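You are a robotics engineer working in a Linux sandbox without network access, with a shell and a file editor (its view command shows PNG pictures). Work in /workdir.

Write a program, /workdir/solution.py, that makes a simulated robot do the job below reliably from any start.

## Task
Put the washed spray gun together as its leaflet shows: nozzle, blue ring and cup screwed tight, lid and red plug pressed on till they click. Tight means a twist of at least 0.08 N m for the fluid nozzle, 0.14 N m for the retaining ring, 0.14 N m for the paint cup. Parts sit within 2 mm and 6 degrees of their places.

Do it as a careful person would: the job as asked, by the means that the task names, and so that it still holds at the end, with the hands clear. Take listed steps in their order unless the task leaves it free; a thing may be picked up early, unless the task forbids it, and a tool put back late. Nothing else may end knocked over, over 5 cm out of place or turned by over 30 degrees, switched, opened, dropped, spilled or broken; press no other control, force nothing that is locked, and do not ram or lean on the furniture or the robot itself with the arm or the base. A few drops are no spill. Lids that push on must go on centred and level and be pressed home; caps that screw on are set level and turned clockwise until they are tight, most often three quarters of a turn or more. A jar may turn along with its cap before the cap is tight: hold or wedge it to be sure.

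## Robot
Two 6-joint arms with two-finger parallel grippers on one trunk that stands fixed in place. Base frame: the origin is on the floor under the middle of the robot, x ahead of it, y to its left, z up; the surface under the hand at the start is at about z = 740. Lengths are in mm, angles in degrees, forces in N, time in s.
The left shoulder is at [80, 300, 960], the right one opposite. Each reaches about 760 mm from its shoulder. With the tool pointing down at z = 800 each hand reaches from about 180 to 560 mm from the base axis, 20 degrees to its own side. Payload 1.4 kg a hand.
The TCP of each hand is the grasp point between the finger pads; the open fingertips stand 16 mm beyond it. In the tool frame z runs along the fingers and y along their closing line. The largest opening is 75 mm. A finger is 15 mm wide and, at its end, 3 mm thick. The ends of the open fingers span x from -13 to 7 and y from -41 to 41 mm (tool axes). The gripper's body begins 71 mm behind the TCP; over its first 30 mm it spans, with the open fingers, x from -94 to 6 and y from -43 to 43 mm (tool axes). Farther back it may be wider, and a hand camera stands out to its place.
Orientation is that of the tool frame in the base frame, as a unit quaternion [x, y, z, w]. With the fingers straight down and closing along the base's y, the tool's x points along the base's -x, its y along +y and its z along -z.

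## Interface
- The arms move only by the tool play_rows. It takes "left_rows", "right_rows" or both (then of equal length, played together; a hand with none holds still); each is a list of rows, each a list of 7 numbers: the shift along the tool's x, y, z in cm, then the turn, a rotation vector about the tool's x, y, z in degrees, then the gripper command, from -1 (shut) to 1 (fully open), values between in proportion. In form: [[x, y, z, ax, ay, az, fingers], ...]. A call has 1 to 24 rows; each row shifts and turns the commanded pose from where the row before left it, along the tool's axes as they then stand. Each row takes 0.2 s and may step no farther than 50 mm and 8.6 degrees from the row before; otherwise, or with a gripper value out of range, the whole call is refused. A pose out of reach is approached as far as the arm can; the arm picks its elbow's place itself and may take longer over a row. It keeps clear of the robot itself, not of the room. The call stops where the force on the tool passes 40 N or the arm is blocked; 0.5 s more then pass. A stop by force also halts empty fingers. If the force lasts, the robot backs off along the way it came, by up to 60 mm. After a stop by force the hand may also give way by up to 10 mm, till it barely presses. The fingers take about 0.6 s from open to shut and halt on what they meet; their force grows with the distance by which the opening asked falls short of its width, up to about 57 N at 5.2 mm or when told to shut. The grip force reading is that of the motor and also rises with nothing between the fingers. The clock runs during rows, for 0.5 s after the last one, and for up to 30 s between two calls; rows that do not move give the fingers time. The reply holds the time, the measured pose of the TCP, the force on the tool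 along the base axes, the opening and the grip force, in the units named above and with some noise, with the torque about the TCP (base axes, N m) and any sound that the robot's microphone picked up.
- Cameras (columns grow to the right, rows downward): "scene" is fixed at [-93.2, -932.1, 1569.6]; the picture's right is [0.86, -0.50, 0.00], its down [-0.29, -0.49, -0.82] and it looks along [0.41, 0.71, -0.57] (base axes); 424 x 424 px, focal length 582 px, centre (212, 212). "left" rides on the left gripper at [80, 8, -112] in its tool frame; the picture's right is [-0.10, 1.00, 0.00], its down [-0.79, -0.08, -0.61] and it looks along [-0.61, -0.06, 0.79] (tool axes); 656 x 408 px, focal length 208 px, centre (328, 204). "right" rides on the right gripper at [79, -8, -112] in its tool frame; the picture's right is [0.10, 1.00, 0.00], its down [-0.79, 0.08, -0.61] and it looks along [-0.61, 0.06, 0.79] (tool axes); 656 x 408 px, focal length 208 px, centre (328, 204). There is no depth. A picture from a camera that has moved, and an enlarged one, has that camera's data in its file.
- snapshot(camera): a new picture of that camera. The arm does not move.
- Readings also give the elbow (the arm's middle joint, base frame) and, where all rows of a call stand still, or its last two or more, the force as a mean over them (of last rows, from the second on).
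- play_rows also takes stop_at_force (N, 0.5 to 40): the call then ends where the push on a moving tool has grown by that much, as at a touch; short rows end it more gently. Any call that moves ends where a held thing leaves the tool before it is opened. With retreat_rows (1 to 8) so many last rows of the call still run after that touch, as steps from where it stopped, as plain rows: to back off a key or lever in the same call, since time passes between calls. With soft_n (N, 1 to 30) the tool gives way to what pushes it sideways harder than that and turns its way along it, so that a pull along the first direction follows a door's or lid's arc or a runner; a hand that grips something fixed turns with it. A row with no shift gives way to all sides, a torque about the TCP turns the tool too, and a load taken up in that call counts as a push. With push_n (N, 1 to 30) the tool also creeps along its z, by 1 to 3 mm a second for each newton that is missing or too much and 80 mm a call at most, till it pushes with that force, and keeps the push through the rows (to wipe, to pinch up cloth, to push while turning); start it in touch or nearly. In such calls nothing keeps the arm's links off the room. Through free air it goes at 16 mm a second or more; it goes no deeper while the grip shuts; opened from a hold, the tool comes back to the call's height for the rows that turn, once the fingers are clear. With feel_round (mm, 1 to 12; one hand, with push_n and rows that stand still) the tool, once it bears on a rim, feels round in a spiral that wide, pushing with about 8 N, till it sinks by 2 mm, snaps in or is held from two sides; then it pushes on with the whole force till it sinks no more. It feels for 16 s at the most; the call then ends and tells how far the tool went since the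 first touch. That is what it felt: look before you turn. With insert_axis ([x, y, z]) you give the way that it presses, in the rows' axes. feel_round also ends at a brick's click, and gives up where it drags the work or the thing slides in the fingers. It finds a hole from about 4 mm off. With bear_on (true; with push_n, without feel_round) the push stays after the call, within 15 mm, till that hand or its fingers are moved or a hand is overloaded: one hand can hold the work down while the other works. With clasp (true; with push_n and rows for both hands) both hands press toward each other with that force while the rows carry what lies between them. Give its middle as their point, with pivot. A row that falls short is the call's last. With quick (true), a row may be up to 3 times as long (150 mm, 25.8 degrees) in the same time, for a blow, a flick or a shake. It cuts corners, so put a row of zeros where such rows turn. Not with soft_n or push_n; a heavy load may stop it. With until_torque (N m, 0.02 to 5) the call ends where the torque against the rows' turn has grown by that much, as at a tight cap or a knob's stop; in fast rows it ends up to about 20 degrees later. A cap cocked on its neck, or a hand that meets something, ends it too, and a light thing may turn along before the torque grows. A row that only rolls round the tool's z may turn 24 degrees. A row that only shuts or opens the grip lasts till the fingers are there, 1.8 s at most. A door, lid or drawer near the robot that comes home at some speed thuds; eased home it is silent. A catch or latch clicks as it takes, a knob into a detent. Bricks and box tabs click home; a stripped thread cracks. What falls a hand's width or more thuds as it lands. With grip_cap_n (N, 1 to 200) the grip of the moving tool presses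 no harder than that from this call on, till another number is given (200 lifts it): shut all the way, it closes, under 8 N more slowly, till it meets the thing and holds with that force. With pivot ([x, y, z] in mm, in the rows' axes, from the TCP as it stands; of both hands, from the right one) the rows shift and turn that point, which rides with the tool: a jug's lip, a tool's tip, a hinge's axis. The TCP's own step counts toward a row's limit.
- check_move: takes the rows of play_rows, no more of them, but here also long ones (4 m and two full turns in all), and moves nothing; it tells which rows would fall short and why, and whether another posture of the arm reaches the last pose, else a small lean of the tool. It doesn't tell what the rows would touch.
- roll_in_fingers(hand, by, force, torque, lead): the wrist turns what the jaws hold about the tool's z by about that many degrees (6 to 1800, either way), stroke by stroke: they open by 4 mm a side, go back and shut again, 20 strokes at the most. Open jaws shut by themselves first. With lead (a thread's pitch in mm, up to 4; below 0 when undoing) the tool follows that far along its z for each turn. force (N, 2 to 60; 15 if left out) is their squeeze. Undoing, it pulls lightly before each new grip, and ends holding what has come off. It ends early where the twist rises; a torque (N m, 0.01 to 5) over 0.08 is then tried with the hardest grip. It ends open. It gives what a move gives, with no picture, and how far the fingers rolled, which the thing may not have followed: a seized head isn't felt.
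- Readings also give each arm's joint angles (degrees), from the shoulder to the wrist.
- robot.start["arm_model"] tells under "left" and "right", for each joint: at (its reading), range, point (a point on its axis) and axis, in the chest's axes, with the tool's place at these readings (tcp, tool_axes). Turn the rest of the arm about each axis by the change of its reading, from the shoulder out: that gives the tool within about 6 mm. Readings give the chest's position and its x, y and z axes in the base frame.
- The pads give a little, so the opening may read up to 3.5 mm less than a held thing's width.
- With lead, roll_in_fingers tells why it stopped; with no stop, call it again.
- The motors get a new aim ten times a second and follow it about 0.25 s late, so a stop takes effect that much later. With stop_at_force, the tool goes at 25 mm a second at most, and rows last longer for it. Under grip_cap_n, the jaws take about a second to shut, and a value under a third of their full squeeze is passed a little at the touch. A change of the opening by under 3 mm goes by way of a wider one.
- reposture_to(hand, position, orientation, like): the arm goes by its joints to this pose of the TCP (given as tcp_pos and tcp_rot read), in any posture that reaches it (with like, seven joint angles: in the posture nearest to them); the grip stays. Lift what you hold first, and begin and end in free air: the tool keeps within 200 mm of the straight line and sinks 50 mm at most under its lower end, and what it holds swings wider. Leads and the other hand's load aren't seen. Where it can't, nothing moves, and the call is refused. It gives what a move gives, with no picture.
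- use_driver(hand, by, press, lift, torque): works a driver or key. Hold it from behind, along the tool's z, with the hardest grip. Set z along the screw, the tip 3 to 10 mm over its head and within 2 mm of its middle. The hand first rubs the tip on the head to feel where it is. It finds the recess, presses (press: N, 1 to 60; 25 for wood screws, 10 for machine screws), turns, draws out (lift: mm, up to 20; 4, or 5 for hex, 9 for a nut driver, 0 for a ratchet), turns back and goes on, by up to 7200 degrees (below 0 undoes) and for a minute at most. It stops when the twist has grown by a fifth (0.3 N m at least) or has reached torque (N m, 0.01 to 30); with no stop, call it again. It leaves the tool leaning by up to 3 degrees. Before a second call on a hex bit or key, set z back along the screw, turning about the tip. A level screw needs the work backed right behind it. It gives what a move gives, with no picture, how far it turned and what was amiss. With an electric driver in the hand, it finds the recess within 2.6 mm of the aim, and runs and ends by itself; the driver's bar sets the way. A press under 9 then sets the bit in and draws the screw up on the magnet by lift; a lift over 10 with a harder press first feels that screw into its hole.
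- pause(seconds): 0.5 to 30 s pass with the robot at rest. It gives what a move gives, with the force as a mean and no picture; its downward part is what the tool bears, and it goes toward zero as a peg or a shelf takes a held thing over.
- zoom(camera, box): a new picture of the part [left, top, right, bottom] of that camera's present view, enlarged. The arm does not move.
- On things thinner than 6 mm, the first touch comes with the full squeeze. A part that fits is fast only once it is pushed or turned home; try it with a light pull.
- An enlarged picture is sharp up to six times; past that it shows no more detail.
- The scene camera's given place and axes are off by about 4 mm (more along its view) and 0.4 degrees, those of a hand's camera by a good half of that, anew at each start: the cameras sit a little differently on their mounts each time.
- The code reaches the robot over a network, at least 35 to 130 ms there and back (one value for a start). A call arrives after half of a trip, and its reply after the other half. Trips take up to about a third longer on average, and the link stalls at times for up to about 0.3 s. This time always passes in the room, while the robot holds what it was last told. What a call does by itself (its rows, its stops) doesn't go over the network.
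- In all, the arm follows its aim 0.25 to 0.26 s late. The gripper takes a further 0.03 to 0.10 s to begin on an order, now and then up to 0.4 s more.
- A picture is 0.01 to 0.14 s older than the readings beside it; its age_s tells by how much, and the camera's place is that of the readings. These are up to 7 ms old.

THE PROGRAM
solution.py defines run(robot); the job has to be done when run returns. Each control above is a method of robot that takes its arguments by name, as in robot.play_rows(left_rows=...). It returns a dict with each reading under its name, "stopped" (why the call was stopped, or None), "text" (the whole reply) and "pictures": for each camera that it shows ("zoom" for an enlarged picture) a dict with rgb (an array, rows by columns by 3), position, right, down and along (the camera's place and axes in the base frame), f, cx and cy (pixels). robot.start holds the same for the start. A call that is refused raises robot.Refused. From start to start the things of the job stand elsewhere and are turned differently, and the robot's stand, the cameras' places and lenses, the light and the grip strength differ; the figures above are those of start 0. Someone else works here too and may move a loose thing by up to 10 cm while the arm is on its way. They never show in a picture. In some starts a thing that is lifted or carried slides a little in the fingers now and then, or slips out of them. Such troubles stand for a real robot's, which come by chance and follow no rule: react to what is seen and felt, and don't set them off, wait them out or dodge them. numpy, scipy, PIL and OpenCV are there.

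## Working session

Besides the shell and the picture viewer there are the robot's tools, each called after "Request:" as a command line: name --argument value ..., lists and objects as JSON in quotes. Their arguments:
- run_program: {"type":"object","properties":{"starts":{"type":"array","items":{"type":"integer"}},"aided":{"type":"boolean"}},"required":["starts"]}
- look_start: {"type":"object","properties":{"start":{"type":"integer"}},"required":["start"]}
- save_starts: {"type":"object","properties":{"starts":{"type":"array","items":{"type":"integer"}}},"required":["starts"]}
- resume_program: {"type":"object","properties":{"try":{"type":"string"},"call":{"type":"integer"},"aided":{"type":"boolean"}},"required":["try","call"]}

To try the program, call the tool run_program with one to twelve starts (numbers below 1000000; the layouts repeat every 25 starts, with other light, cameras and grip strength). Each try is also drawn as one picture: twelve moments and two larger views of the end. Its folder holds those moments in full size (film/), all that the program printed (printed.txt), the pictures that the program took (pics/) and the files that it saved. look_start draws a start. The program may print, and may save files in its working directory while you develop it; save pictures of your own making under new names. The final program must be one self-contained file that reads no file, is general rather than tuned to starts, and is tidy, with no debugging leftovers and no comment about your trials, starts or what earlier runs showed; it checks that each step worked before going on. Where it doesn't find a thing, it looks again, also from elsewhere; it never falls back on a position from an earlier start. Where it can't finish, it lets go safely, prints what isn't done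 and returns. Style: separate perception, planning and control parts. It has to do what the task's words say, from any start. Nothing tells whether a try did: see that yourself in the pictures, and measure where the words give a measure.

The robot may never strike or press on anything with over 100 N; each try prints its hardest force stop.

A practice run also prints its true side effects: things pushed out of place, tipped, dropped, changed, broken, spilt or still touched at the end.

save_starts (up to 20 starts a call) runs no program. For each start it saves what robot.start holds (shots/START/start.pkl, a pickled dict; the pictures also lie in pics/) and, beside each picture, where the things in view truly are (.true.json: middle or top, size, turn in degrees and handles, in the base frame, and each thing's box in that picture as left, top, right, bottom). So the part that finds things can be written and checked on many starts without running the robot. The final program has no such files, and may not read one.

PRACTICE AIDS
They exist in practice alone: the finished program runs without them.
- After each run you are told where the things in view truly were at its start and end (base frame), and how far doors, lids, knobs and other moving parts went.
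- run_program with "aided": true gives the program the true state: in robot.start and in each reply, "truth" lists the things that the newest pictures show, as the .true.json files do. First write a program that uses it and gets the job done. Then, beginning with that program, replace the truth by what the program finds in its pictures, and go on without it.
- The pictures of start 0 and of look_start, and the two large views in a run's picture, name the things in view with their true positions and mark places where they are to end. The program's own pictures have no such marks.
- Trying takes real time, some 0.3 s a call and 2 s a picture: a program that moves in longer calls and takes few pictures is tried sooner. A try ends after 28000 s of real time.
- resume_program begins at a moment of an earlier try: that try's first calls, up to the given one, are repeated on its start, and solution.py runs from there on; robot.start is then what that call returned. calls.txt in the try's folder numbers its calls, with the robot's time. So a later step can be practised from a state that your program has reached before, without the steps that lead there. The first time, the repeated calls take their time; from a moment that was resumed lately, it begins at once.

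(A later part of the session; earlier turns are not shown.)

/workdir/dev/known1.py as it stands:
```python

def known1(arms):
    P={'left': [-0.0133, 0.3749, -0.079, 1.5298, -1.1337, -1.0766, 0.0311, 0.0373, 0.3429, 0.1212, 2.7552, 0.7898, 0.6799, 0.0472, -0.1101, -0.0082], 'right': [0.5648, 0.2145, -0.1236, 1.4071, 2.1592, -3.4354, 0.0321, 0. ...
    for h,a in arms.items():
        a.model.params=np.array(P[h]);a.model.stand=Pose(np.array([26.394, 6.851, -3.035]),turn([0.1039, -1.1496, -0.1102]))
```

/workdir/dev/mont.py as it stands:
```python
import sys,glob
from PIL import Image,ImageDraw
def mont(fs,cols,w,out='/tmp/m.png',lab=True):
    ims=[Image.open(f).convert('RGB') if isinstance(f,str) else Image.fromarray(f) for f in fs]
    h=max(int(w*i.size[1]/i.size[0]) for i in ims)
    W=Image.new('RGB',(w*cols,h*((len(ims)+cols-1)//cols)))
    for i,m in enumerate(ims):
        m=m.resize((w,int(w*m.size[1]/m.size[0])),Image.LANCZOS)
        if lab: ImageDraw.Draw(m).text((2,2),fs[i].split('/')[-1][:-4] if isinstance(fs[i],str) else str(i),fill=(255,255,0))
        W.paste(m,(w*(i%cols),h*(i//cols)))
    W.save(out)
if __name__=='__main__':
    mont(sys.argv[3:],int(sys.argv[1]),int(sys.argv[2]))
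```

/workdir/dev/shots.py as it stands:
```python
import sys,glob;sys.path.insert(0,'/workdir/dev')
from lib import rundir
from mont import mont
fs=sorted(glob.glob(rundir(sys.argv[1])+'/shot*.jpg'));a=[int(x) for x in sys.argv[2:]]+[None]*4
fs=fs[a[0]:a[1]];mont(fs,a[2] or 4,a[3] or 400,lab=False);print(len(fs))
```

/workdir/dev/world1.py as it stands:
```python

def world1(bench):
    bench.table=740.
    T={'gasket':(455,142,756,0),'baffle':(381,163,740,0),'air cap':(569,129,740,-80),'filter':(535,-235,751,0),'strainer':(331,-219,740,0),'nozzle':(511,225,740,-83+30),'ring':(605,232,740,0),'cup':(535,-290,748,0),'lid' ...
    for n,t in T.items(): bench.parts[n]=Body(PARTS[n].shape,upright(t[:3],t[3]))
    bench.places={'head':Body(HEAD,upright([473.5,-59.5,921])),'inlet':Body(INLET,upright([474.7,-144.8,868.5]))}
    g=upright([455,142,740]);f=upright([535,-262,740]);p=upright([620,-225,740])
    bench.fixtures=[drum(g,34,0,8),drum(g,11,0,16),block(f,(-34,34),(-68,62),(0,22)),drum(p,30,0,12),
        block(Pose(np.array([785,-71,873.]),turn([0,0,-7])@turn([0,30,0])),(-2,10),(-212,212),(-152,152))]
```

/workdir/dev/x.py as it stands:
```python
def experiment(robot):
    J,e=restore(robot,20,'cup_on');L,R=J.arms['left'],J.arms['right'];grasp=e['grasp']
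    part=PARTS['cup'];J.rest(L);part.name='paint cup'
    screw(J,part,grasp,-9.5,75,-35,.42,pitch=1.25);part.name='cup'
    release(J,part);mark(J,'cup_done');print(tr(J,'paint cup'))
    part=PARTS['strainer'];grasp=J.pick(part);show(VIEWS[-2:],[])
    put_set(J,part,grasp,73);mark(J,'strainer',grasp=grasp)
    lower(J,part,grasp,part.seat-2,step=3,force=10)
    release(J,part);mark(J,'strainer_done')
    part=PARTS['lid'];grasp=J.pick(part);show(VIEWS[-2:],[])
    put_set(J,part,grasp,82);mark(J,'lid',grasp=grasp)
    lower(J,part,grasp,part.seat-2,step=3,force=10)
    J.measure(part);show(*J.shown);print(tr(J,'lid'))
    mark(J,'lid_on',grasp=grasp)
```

Request:
resume_program --try "020_start1" --call 417 --aided true

```text
start 1: the program ran to its end; ended at 904 s after 112 calls; force stops 0; side effects: gun lid is still touched; picture: runs/021_start1/film.png
truly, at the start (base frame, mm): head gasket middle [455.0, 142.0, 758.0], turned -90.0 degrees; air baffle middle [381.0, 163.0, 744.0], turned -104.0 degrees; air cap middle [569.0, 129.0, 757.0], turned -80.0 degrees; stick filter middle [535.0, -235.0, 765.0], turned -90.0 degrees; paint strainer middle [331.0, -219.0, 750.0], turned -86.0 degrees; fluid nozzle middle [511.0, 225.0, 751.0], turned -83.0 degrees; retaining ring middle [605.0, 232.0, 752.0], turned -81.0 degrees; paint cup middle [535.0, -290.0, 790.0], turned -90.0 degrees; cup lid middle [360.0, -335.0, 751.0], turned -95.0 degrees; vent plug middle [620.0, -225.0, 755.0], turned -90.0 degrees; holly diamond middle [500.0, 300.0, 746.0], turned -7.0 degrees; walnut diamond middle [495.0, 370.0, 746.0], turned 5.0 degrees; walnut diamond middle [610.0, 300.0, 746.0], turned 3.0 degrees; holly diamond middle [605.0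, 370.0, 746.0], turned -4.0 degrees; padauk square middle [705.0, 295.0, 746.0], turned -95.0 degrees; candle stand top middle [590.0, 545.0, 753.0], turned -90.0 degrees
truly, at the end (base frame, mm): air cap middle [476.0, -60.0, 930.0], turned -162.0 degrees; stick filter middle [475.0, -145.0, 871.0], turned -57.0 degrees; paint strainer middle [475.0, -145.0, 939.0], turned -79.0 degrees; retaining ring middle [475.0, -60.0, 908.0], turned 118.0 degrees; paint cup middle [475.0, -145.0, 898.0], turned -71.0 degrees; cup lid middle [476.0, -145.0, 947.0], turned -68.0 degrees; vent plug middle [620.0, -225.0, 755.0], turned -90.0 degrees; spray gun leaflet middle [785.0, -71.0, 873.0], turned -96.0 degrees
p.float64(-49.481816756503676), np.float64(90.51818324349632))) seen [ 331.17 -218.95  740.03] -4.571260042771769e-17 0.89 471
None [-0.13 -0.66 -0.22]
 low [ 331.38 -218.72  740.46] 0.91 486
 settle [ 0.52 -0.14  0.  ]
 opening 47.7 12.0 [0.2 0.3 0.6]
 lift None None 47.7
  place right [ 0.08 -0.25 -0.25] 0.73 397
  place left [-1.71  0.03  0.17] 0.72 498
  part [ 0.23 -0.65 79.23] moved [ 0.24  0.28 -0.58] tilt [-0.31  0.2 ] 0.75 722
  place right [-0.07 -0.34  0.47] 0.65 394
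  place left [-1.6   0.02  0.14] 0.71 478
  part [-0.98 -0.02 74.91] moved [-0.96 -0.27 -0.46] tilt [ 0.18 -0.18] 0.74 769
== mark strainer call 489
   down 71.9 [-0.83  0.18 70.75] [4.1 1.8 1.2] 47.7 None
   down 68.9 [-0.53  0.24 68.34] [3.6 1.1 1.4] 47.7 None
   down 65.9 [-0.32  0.1  66.75] [1.8 0.8 1.3] 47.7 None
   down 62.9 [-0.   -0.48 63.33] [1.1 0.3 2.2] 47.7 None
   down 59.9 [-0.02 -0.37 60.14] [2.4 0.3 5.2] 47.7 None
   down 58.8 [-0.02 -0.17 59.84] [1.8 0.3 6.4] 47.7 None
released [-1.43 -0.91  0.91] -3.874264872363514e-17 0.8616402745246887 ([474.0, -146.0, 939.0], -82.0, 0, [929.0, 950.0])
== mark strainer_done call 498
lid Grasp(take=np.float64(-6.654425046006596), lean=30, put=np.float64(20.518183243496324), span=(np.float64(-49.481816756503676), np.float64(90.51818324349632))) seen [ 360.62 -334.09  739.83] 3.009845519632659e-17 0.85 511
None [-0.37  0.59 -0.11]
 low [ 360.89 -335.13  740.03] 0.88 489
 settle [ 0.43 -0.62 -0.09]
 opening 56.3 16.2 [ 0.8 -0.4 -0.3]
 lift None None 56.3
  place right [ 0.09 -0.52 -0.37] 0.78 421
  place left [-2.01  0.14  1.48] 0.71 560
  part [-0.3  -0.34 87.34] moved [ 0.89  0.75 -0.03] tilt [-0.24  1.06] 0.74 735
  place right [ 0.13 -0.2  -0.67] 0.74 404
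  place left [-2.11  0.16  1.41] 0.74 496
  part [-0.82 -0.42 85.23] moved [-0.43 -0.49  0.42] tilt [-0.  -0.2] 0.76 734
== mark lid call 520
   down 82.2 [-0.65  0.3  82.64] [ 3.4 -0.4  3.6] 56.3 None
   down 79.2 [ 0.01  0.09 81.55] [1.8 1.2 7.1] 56.3 None
   down 76.2 [ 0.73  0.13 81.04] [1.2 0.4 8.4] 56.3 None
   down 73.2 [ 1.66 -0.19 80.55] [-0.9  0.   9.6] 56.3 None
   down 70.2 [ 0.48 -0.48 72.87] [2.1 0.3 6.1] 56.3 None
   down 67.2 [ 1.16 -0.01 69.45] [-0.6  0.8  1. ] 56.3 None
   down 65.8 [ 1.59  0.51 68.03] [2.2 1.9 3.1] 56.3 None
  place right [-0.17 -0.37 -0.4 ] 0.77 241
  place left [-1.89 -0.11  1.13] 0.75 265
  part [ 0.39 -0.   68.47] moved [-1.19 -0.52  0.44] tilt [0.84 0.73] 0.82 730
([476.0, -145.0, 947.0], -68.0, 1, [936.0, 959.0])
== mark lid_on call 529
```

```bash
cd /workdir; head -26 runs/021*/printed.txt | cut -c1-190; python3 dev/shots.py 21
```

```text
0 turn [ 0.33  1.03 -9.94] -35.1 [-3.6 -1.8  1.5] 0.05 49.6 ([475.0, -145.0, 902.0], -126.0, 0, [860.0, 945.0]) None
1 turn [  0.23   1.44 -12.93] -34.6 [-2.  -1.9 -0.4] 0.1 48.6 ([475.0, -145.0, 902.0], 125.0, 0, [859.0, 944.0]) None
2 turn [ -0.24   1.01 -11.42] -34.7 [3.8 1.7 0.6] 0.06 48.6 ([475.0, -145.0, 901.0], 13.0, 0, [859.0, 944.0]) None
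3 turn [  0.75   1.02 -10.07] -35.3 [ 0.1 -1.   1.5] 0.04 49.3 ([475.0, -145.0, 901.0], -97.0, 0, [858.0, 943.0]) None
4 turn [  0.96   1.23 -11.92] -34.8 [-2.5 -4.1  0.7] 0.07 49.0 ([475.0, -145.0, 901.0], 154.0, 0, [858.0, 943.0]) None
5 turn [  1.31   0.88 -12.05] -34.9 [-6.7 -3.7 -0.3] 0.07 48.6 ([475.0, -145.0, 900.0], 43.0, 0, [858.0, 943.0]) None
6 turn [ -0.31   1.86 -13.92] -35.0 [-3.5 -4.3 -0.1] 0.1 49.6 ([475.0, -145.0, 900.0], -67.0, 0, [857.0, 942.0]) None
7 turn [  0.73   1.58 -14.1 ] -34.6 [-3.9 -2.7 -0.4] 0.08 49.0 ([475.0, -145.0, 899.0], -176.0, 0, [857.0, 942.0]) None
8 turn [ -0.94   2.1  -14.77] -35.0 [-4.5 -3.7  0.1] 0.07 48.3 ([475.0, -145.0, 899.0], 72.0, 0, [856.0, 942.0]) None
9 turn [  0.66   1.49 -14.75] -34.7 [-3.3 -3.5  0.1] 0.05 49.3 ([475.0, -145.0, 899.0], -38.0, 0, [856.0, 941.0]) None
10 turn [  3.46   1.33 -14.08] 33.5 [-2.6 -1.6  1.4] -0.08 48.0 ([475.0, -145.0, 899.0], -71.0, 0, [856.0, 941.0])  the torque grew by the amount asked; the commanded pose is now the me
released [-0.02  0.39  0.52] -1.0366611266527757e-16 0.7031933069229126 ([475.0, -145.0, 898.0], -71.0, 0, [856.0, 941.0])
== mark cup_done call 466
([475.0, -145.0, 898.0], -71.0, 0, [856.0, 941.0])
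strainer Grasp(take=np.float64(16.641036553869966), lean=30, put=np.float64(20.518183243496324), span=(np.float64(-49.481816756503676), np.float64(90.51818324349632))) seen [ 331.17 -218.95 
None [-0.13 -0.66 -0.22]
 low [ 331.38 -218.72  740.46] 0.91 486
 settle [ 0.52 -0.14  0.  ]
 opening 47.7 12.0 [0.2 0.3 0.6]
 lift None None 47.7
  place right [ 0.08 -0.25 -0.25] 0.73 397
  place left [-1.71  0.03  0.17] 0.72 498
  part [ 0.23 -0.65 79.23] moved [ 0.24  0.28 -0.58] tilt [-0.31  0.2 ] 0.75 722
  place right [-0.07 -0.34  0.47] 0.65 394
  place left [-1.6   0.02  0.14] 0.71 478
  part [-0.98 -0.02 74.91] moved [-0.96 -0.27 -0.46] tilt [ 0.18 -0.18] 0.74 769
16
```

View /tmp/m.png

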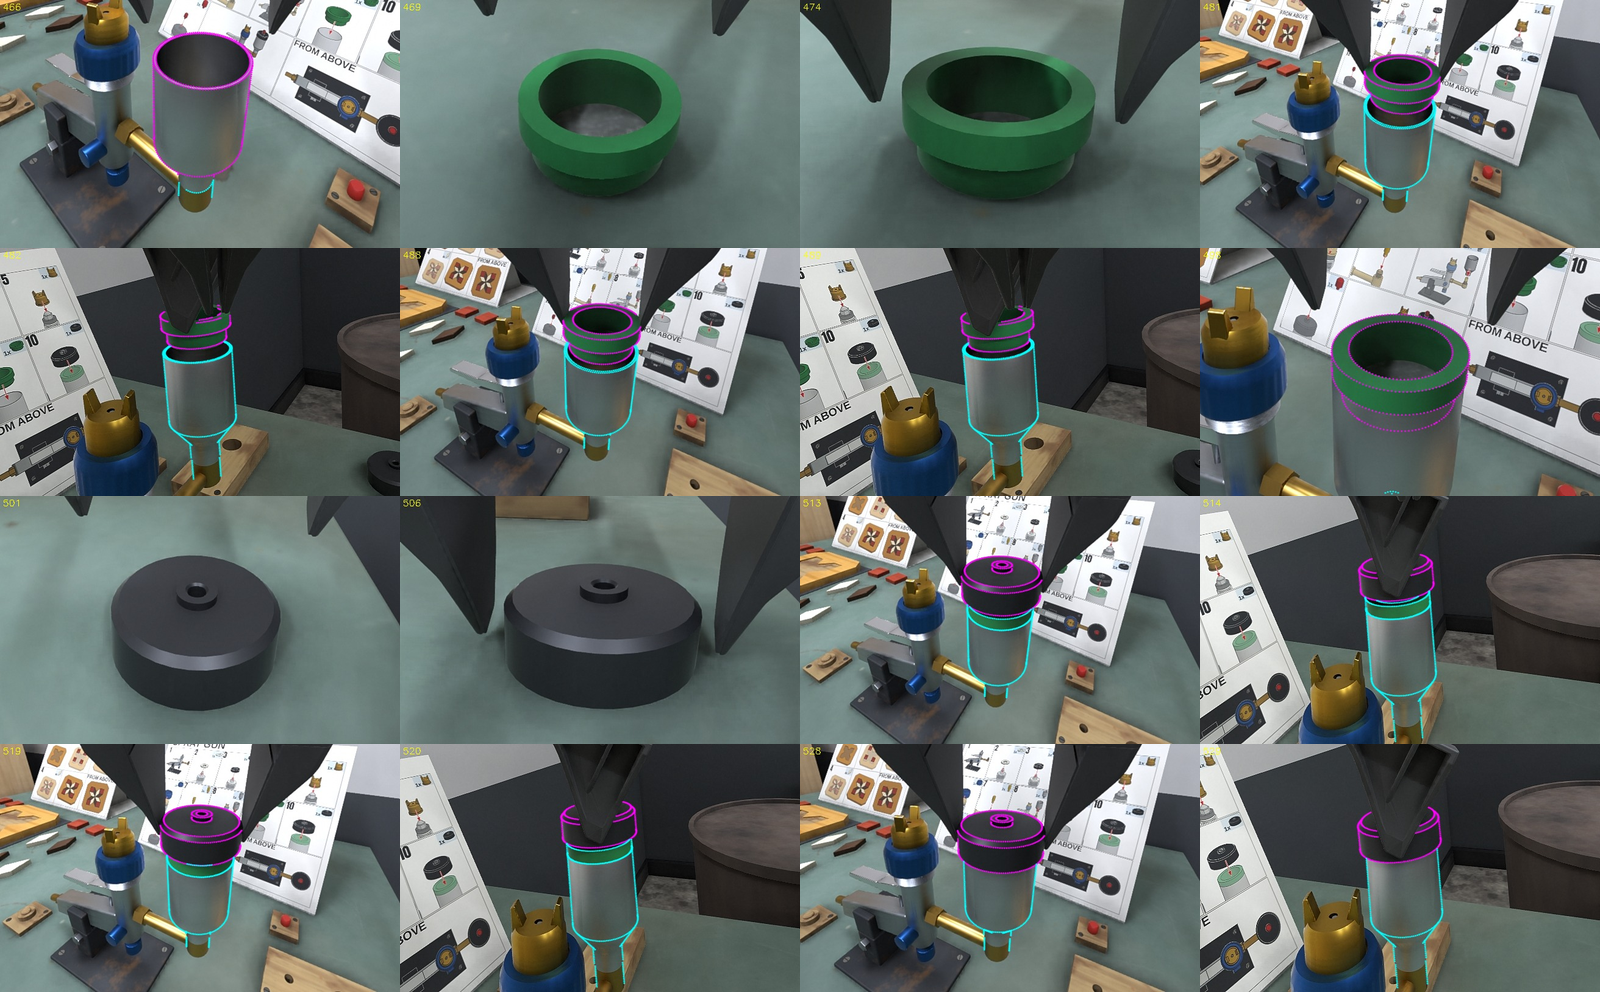

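```bash
cd /workdir && ls && ls src dev && wc -l src/*.py dev/*.py && cat build.sh
```

```text
build.sh
dev
pics
runs
shots
solution.py
src
start0
dev:
base.py
calls.py
cam.py
dims.py
e1.py
e2.py
e3.py
e3run.py
e4run.py
e5run.py
e6run.py
e7run.py
fit.py
kin.py
known1.py
lib.py
mont.py
plot.py
rec.py
sfm.py
shots.py
track.py
world1.py
x.py
x0.py

src:
a_geom.py
b_calib.py
d_fit.py
e_parts.py
k_plan.py
m_control.py
n_bench.py
p_job.py
   268 src/a_geom.py
   131 src/b_calib.py
   286 src/d_fit.py
    75 src/e_parts.py
   243 src/k_plan.py
   184 src/m_control.py
    27 src/n_bench.py
   107 src/p_job.py
    44 dev/base.py
     8 dev/calls.py
    18 dev/cam.py
    50 dev/dims.py
    11 dev/e1.py
    31 dev/e2.py
    25 dev/e3.py
    17 dev/e3run.py
    13 dev/e4run.py
    14 dev/e5run.py
    23 dev/e6run.py
    14 dev/e7run.py
    38 dev/fit.py
    35 dev/kin.py
     5 dev/known1.py
    24 dev/lib.py
    13 dev/mont.py
    20 dev/plot.py
    62 dev/rec.py
    93 dev/sfm.py
     5 dev/shots.py
     7 dev/track.py
     9 dev/world1.py
    14 dev/x.py
    39 dev/x0.py
  1953 total
cd /workdir; cat src/*.py dev/rec.py dev/known1.py dev/world1.py dev/x0.py ${1:-dev/x.py} > solution.py; python3 -c "import ast;ast.parse(open('/workdir/solution.py').read())"
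```

```bash
cd /workdir && cat src/a_geom.py src/b_calib.py
```

```text
"""Puts the spray gun together as its leaflet shows.

Lengths are in mm and angles in degrees, in the base frame unless said otherwise.
"""
import itertools
from dataclasses import dataclass, field, replace

import cv2
import numpy as np
from scipy.spatial import ConvexHull
from scipy.spatial.transform import Rotation

# =====================================================================================
# Geometry and kinematics
# =====================================================================================

UP = np.array([0.0, 0.0, 1.0])
RAD = np.pi / 180
HANDS = ("left", "right")
SIDE = {"left": 1.0, "right": -1.0}


def unit(v):
    v = np.asarray(v, float)
    return v / np.linalg.norm(v, axis=-1, keepdims=True)


def skew(v):
    """Cross-product matrices of one or many vectors."""
    v = np.asarray(v, float)
    s = np.zeros(v.shape[:-1] + (3, 3))
    s[..., 0, 1], s[..., 0, 2], s[..., 1, 2] = -v[..., 2], v[..., 1], -v[..., 0]
    return s - np.swapaxes(s, -1, -2)


def turn(rotvec):
    """Rotation matrix of a rotation vector in degrees."""
    return cv2.Rodrigues(np.asarray(rotvec, float) * RAD)[0]


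def rotvec(matrix):
    """Rotation vector, in degrees, of a rotation matrix."""
    return Rotation.from_matrix(matrix).as_rotvec(degrees=True)


def nearest_rotation(matrix):
    u, _, vt = np.linalg.svd(matrix)
    return u @ vt


def angle_between(a, b):
    return np.degrees(np.arccos(np.clip(unit(a) @ unit(b), -1, 1)))


def bearing(v):
    return np.degrees(np.arctan2(v[1], v[0]))


def wrap(angle, period=360.0):
    return (angle + period / 2) % period - period / 2


@dataclass
class Pose:
    """A place p and axes R (columns)."""
    p: np.ndarray
    R: np.ndarray

    def __matmul__(self, other):
        return Pose(self.p + self.R @ other.p, self.R @ other.R)

    def inverse(self):
        return Pose(-self.R.T @ self.p, self.R.T)

    def out(self, points):
        """From this frame into its parent."""
        return np.asarray(points, float) @ self.R.T + self.p

    def into(self, points):
        """From the parent into this frame."""
        return (np.asarray(points, float) - self.p) @ self.R

    def shifted(self, by):
        return Pose(self.p + by, self.R)

    def turned(self, by, about):
        r = turn(by)
        return Pose(about + r @ (self.p - about), r @ self.R)


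def tool_axes(heading, lean, roll=0.0):
    """Fingers pointing down, leaned by `lean` toward `heading`; with no roll they close level."""
    down = np.diag([-1.0, 1.0, -1.0])
    return turn([0, 0, heading]) @ turn([0, -lean, 0]) @ down @ turn([0, 0, roll])


class Chain:
    """The six joints of one arm, as the robot describes them."""
    USED = [0, 1, 3, 4, 5, 6]

    def __init__(self, start, hand):
        model = start["arm_model"][hand]
        chest = np.round(start["chest position"])
        self.at = np.array(model["at"])[self.USED]
        self.range = np.array(model["range"])[self.USED]
        self.points = np.array(model["point"])[self.USED] + chest
        self.axes = unit(np.array(model["axis"])[self.USED])
        self.tool = Pose(np.array(model["tcp"]) + chest, nearest_rotation(np.array(model["tool_axes"]).T))

    def frames(self, q):
        """The tool's pose, and a point on and the direction of each joint's axis."""
        R, t = np.eye(3), np.zeros(3)
        points, axes = np.empty((6, 3)), np.empty((6, 3))
        for i in range(6):
            points[i], axes[i] = R @ self.points[i] + t, R @ self.axes[i]
            r = turn(self.axes[i] * (q[i] - self.at[i]))
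            t = t + R @ (self.points[i] - r @ self.points[i])
            R = R @ r
        return Pose(t, R) @ self.tool, points, axes

    def pose(self, q):
        return self.frames(q)[0]

    def jacobian(self, q, point=None):
        """Shift of a point on the tool (mm) and turn of the tool (degrees) per degree of each joint."""
        tool, points, axes = self.frames(q)
        lever = (tool.p if point is None else point) - points
        return np.vstack([(skew(axes) @ lever[..., None])[..., 0].T * RAD, axes.T])

    def solve(self, goal, guess):
        """Joint angles near the guess that give this pose, or None."""
        q = np.array(guess, float)
        for _ in range(30):
            tool = self.pose(q)
            miss = np.r_[goal.p - tool.p, cv2.Rodrigues(goal.R @ tool.R.T)[0].ravel() / RAD]
            if np.abs(miss).max() < 2e-3:
                return q
            jac = self.jacobian(q)
            step = np.linalg.solve(jac.T @ jac + 1e-3 * np.eye(6), jac.T @ miss)
            q += step * min(1.0, 20 / np.abs(step).max())
        return None

    def margin(self, q):
        """How far the nearest joint is from its end."""
        return np.minimum(q - self.range[:, 0], self.range[:, 1] - q).min()

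    def weight(self, q):
        """Rough torque (N m) of the arm's own weight on each joint."""
        tool, points, axes = self.frames(q)
        centres = np.array([points[0], (points[1] + points[2]) / 2, (points[2] + points[3]) / 2,
                            points[4], points[5], tool.out([-40, 0, -100])])
        newtons = np.array([0, 14.4, 9.6, 4.6, 3.9, 7.8])
        lever = np.array([newtons[j:] @ (centres[j:] - points[j]) for j in range(6)]) / 1000
        return axes[:, 1] * lever[:, 0] - axes[:, 0] * lever[:, 1]


class ArmModel:
    """Where a hand and its camera truly are for given motor readings.

    Its parameters: six joint offsets, three compliances (shoulder, elbow, wrist), the play of
    the joints, and the shift and turn of the camera on its mount.
    """
    PRIOR = np.r_[np.zeros(6), 0.04, 0.04, 0.3, 0.12, np.zeros(6)]
    SPREAD = np.r_[0.6, 0.6, 0.8, 3, 3, 3, 0.03, 0.04, 0.1, 0.05, 2, 2, 2, 0.2, 0.2, 0.2]

    def __init__(self, start, hand):
        self.chain = Chain(start, hand)
        self.given_mount = self.chain.tool.inverse() @ camera_pose(start["pictures"][hand])
        self.params = self.PRIOR.copy()
        self.stand = Pose(np.zeros(3), np.eye(3))       # sets the robot upright over the bench

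    def error_basis(self, q, slack):
        """Joint errors per unit of the first ten parameters. slack: where each link rests in its play, -1 to 1."""
        load = self.chain.weight(q)
        held = np.tanh(load / 0.15)
        basis = np.zeros((6, 10))
        basis[:, :6] = np.eye(6)
        basis[1, 6], basis[2, 7], basis[3:, 8] = load[1], load[2], load[3:]
        basis[:, 9] = held + (1 - np.abs(held)) * slack * [1, 1, 1, 0.5, 0.5, 0.5]
        return basis

    def true_angles(self, q, slack):
        return q + self.error_basis(q, slack) @ self.params[:10]

    def tool(self, q, slack):
        return self.stand @ self.chain.pose(self.true_angles(q, slack))

    def mount(self):
        return Pose(self.given_mount.p + self.params[10:13], turn(self.params[13:]) @ self.given_mount.R)

    def motor_angles(self, goal, guess, slack=0.0):
        """The readings at which the tool truly has this pose, or None."""
        true = self.chain.solve(self.stand.inverse() @ goal, guess)
        if true is None:
            return None
        q = true.copy()
        for _ in range(2):
            q += true - self.true_angles(q, slack)
        return q


def camera_pose(picture):
    axes = np.array([picture["right"], picture["down"], picture["along"]], float).T
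    return Pose(np.array(picture["position"], float), nearest_rotation(axes))


@dataclass
class View:
    """A picture of a hand's camera, with the state of the arm that took it."""
    rgb: np.ndarray
    f: float
    centre: np.ndarray
    hand: str
    q: np.ndarray
    slack: np.ndarray
    opening: float
    tool: Pose = None
    camera: Pose = None
    foreign: tuple = None       # the pose and opening of the other hand, where that is in the picture

    def project(self, points):
        """Pixels and depths of points."""
        local = self.camera.into(points)
        depth = np.maximum(local[..., 2:], 1e-6)
        return self.f * local[..., :2] / depth + self.centre, local[..., 2]

    def local_rays(self, pixels):
        xy = (np.asarray(pixels, float) - self.centre) / self.f
        return unit(np.concatenate([xy, np.ones_like(xy[..., :1])], -1))

    def rays(self, pixels):
        return self.local_rays(pixels) @ self.camera.R.T

    def on_level(self, pixels, z):
        rays = self.rays(pixels)
        return self.camera.p + rays * ((z - self.camera.p[2]) / rays[..., 2:])

    def shows(self, pixels, border=0):
        height, width = self.rgb.shape[:2]
        u, v = pixels[..., 0], pixels[..., 1]
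        return (u >= border) & (v >= border) & (u <= width - 1 - border) & (v <= height - 1 - border)


def box_corners(x, y, z):
    return np.array([[a, b, c] for a in x for b in y for c in z], float)


FINGER_SECTIONS = ((16, -6.5, 7, 2.6), (-6, -26, 7, 8.5), (-58, -70, 7, 40), (-72, -70, 7, 40))    # z, x from, x to, thickness
FINGER_CORNER = np.array([7.0, 0.0, 16.0])      # the lowest point of the fingers when the hand leans


def hand_solids(opening):
    """Convex pieces of the gripper, in the tool frame: the tips and roots of the fingers, and the body."""
    solids = []
    for sections in (FINGER_SECTIONS[:2], FINGER_SECTIONS[1:]):
        for side in (1, -1):
            solids.append(np.array([(x, side * (opening / 2 + y), z) for z, low, high, thick in sections
                                    for x, y in ((low, 0), (high, 0), (low + thick / 8, thick), (high - thick / 3, thick))]))
    return solids + [box_corners((-94, 6), (-45, 45), (-69, -101)), box_corners((-78, -10), (-34, 34), (-100, -190))]


def hand_mask(view, grow):
    """True where the camera's own hand may cover the picture, grown by so many pixels."""
    mask = np.zeros(view.rgb.shape[:2], np.uint8)
    for solid in hand_solids(view.opening):
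        pixels = np.clip(view.project(view.tool.out(solid))[0], -2e4, 2e4)
        cv2.fillConvexPoly(mask, cv2.convexHull(np.round(pixels).astype(np.int32)), 1)
    return cv2.dilate(mask, np.ones((2 * grow + 1,) * 2, np.uint8)) > 0


# =====================================================================================
# Perception: calibration of the arms from their own pictures
# =====================================================================================

def level_features(view):
    """Features of a picture, found after redrawing it as a level camera facing the bench would see it."""
    f, size = 400.0, (1300, 820)
    facing = turn([0, 35, 0]) @ np.array([[0, 0, 1], [-1, 0, 0], [0, -1, 0.0]])
    u, v = np.meshgrid(np.arange(size[0]) - size[0] / 2, np.arange(size[1]) - size[1] / 2)
    pixels, depth = view.project(view.camera.p + np.dstack([u, v, np.full_like(u, f)]) @ facing.T)
    pixels[depth < 1] = -99
    pixels = np.clip(pixels, -99, 9999).astype(np.float32)
    grey = cv2.remap(cv2.cvtColor(view.rgb, cv2.COLOR_RGB2GRAY), pixels, None, cv2.INTER_CUBIC)
    free = cv2.remap((~hand_mask(view, 6)).astype(np.uint8), pixels, None, cv2.INTER_NEAREST)
    sift = cv2.SIFT_create(nfeatures=2000, contrastThreshold=0.015)
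    found = {k.pt: k for k in sift.detect(grey, cv2.erode(free, np.ones((11, 11), np.uint8))) if 2.2 < k.size < 20}
    for k in found.values():
        k.angle = 0
    keys, descriptors = sift.compute(grey, list(found.values()))
    if len(keys) < 20:
        return None
    level = np.array([k.pt for k in keys]) - 0.25 - np.array(size) / 2
    rays = unit(np.c_[level, np.full(len(level), f)] @ facing.T)
    return level, view.project(view.camera.p + rays)[0], descriptors


def match_tracks(views):
    """Sightings (view, point, u, v) of points that three or more views show."""
    features = [level_features(view) for view in views]
    parent = {}

    def root(key):
        while parent.setdefault(key, key) != key:
            parent[key] = key = parent[parent[key]]
        return key

    for i, a in enumerate(features):
        for j, b in enumerate(features[:i]):
            if a is None or b is None:
                continue
            gap = (a[2] ** 2).sum(1)[:, None] + (b[2] ** 2).sum(1) - 2 * a[2] @ b[2].T
            best, second = np.partition(gap, 1, axis=1)[:, :2].T
            other = gap.argmin(1)
            mine = np.flatnonzero((best < 0.6 * second) & (best < 230 ** 2) & (gap.argmin(0)[other] == np.arange(len(gap))))
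            for _ in range(3):      # one flat surface after another
                if len(mine) < 10:
                    break
                _, fits = cv2.findHomography(a[0][mine], b[0][other[mine]], cv2.RANSAC, 2.5)
                if fits is None or fits.sum() < 9:
                    break
                for k in mine[fits[:, 0] > 0]:
                    first, last = root((i, k)), root((j, other[k]))
                    parent[first] = last
                mine = mine[fits[:, 0] == 0]
    groups = {}
    for key in list(parent):
        groups.setdefault(root(key), []).append(key)
    tracks = [t for t in groups.values() if len(t) >= 3 and len({i for i, _ in t}) == len(t)]
    return np.array([(i, n, *features[i][1][k]) for n, track in enumerate(tracks) for i, k in track]).reshape(-1, 4)


def meeting_points(origins, rays, index, count):
    """For each index, the point nearest to its rays; drawn gently to half a metre along them."""
    across = np.eye(3) * (1 + 1e-3) - rays[:, :, None] * rays[:, None, :]
    lhs, rhs = np.zeros((count, 3, 3)), np.zeros((count, 3))
    np.add.at(lhs, index, across)
    np.add.at(rhs, index, (across @ (origins + 500 * rays)[..., None])[..., 0])
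    return np.linalg.solve(lhs, rhs[..., None])[..., 0]


def calibrate(models, views, sightings):
    """Fits the arm models to the sightings by bundle adjustment and puts the views in their true places.

    Returns the points and each sighting's miss in pixels.
    """
    seen_in, index, pixels = sightings[:, 0].astype(int), sightings[:, 1].astype(int), sightings[:, 2:]
    count, size = index.max() + 1, len(ArmModel.PRIOR)
    origins = np.array([v.camera.p for v in views])[seen_in]
    points = meeting_points(origins, np.array([views[i].rays(px) for i, px in zip(seen_in, pixels)]), index, count)
    prior = np.r_[ArmModel.PRIOR, ArmModel.PRIOR, np.zeros(6 * len(views))]
    spread = np.r_[ArmModel.SPREAD, ArmModel.SPREAD, np.tile([0.07, 0.03, 0.03, 0.04, 0.07, 0.07], len(views))]
    state = prior.copy()
    f = np.array([v.f for v in views])[seen_in]
    centre = np.array([v.centre for v in views])[seen_in]
    rounds = 22
    for step in range(rounds + 1):
        link = np.zeros((6 * len(views), len(state)))       # camera motion per unknown
        for n, hand in enumerate(HANDS):
            models[hand].params = state[n * size:(n + 1) * size].copy()
        for i, view in enumerate(views):
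            model, first, own = models[view.hand], HANDS.index(view.hand) * size, 2 * size + 6 * i
            angles = model.true_angles(view.q, view.slack) + state[own:own + 6]
            view.tool = model.chain.pose(angles)
            view.camera = view.tool @ model.mount()
            jac = model.chain.jacobian(angles, view.camera.p)
            rows = link[6 * i:6 * i + 6]
            rows[:, own:own + 6] = jac
            rows[:, first:first + 10] = jac @ model.error_basis(view.q, view.slack)
            rows[:3, first + 10:first + 13] = rows[3:, first + 13:first + 16] = view.tool.R
        axes = np.array([v.camera.R for v in views])[seen_in]
        offset = points[index] - np.array([v.camera.p for v in views])[seen_in]
        local = np.einsum("nij,ni->nj", axes, offset)
        depth = np.maximum(local[:, 2:], 20)
        miss = f[:, None] * local[:, :2] / depth + centre - pixels
        if step == rounds:
            return points, np.linalg.norm(miss, axis=1)
        weight = 1 / (1 + (miss ** 2).sum(1) / max(0.4, 25 * 0.7 ** step) ** 2) / max(0.35, 5 * 0.7 ** step) ** 2
        by_point = np.concatenate([np.tile(np.eye(2), (len(f), 1, 1)), -(local[:, :2] / depth)[..., None]], 2)
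        by_point = (f[:, None] / depth)[..., None] * by_point @ axes.transpose(0, 2, 1)
        by_camera = np.concatenate([-by_point, by_point @ skew(offset) * RAD], 2)
        wp, wc = (j.transpose(0, 2, 1) * weight[:, None, None] for j in (by_point, by_camera))
        h_point, g_point = np.tile(np.eye(3) * 2e-5, (count, 1, 1)), np.zeros((count, 3))
        h_camera, g_camera = np.zeros((len(views), 6, len(views), 6)), np.zeros((len(views), 6))
        mixed = np.zeros((len(views), 6, count, 3))
        np.add.at(h_point, index, wp @ by_point)
        np.add.at(g_point, index, (wp @ miss[..., None])[..., 0])
        np.add.at(h_camera, (seen_in, slice(None), seen_in), wc @ by_camera)
        np.add.at(g_camera, seen_in, (wc @ miss[..., None])[..., 0])
        mixed[seen_in, :, index] = wc @ by_point
        mixed = mixed.reshape(-1, count, 3)
        inverse = np.linalg.inv(h_point)
        through = np.einsum("cpi,pij->cpj", mixed, inverse).reshape(len(mixed), -1)
        reduced = h_camera.reshape(len(mixed), -1) - through @ mixed.reshape(len(mixed), -1).T
        pull = spread ** -2.0
        pull[2 * size:] /= 1 + (state[2 * size:] / (2.5 * spread[2 * size:])) ** 2      # a lone odd view counts little
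        gradient = link.T @ (g_camera.ravel() - through @ g_point.ravel()) + (state - prior) * pull
        change = -np.linalg.solve(link.T @ reduced @ link + np.diag(pull), gradient)
        state += change
        points = points - (inverse @ (g_point + np.einsum("cpi,c->pi", mixed, link @ change))[..., None])[..., 0]
```

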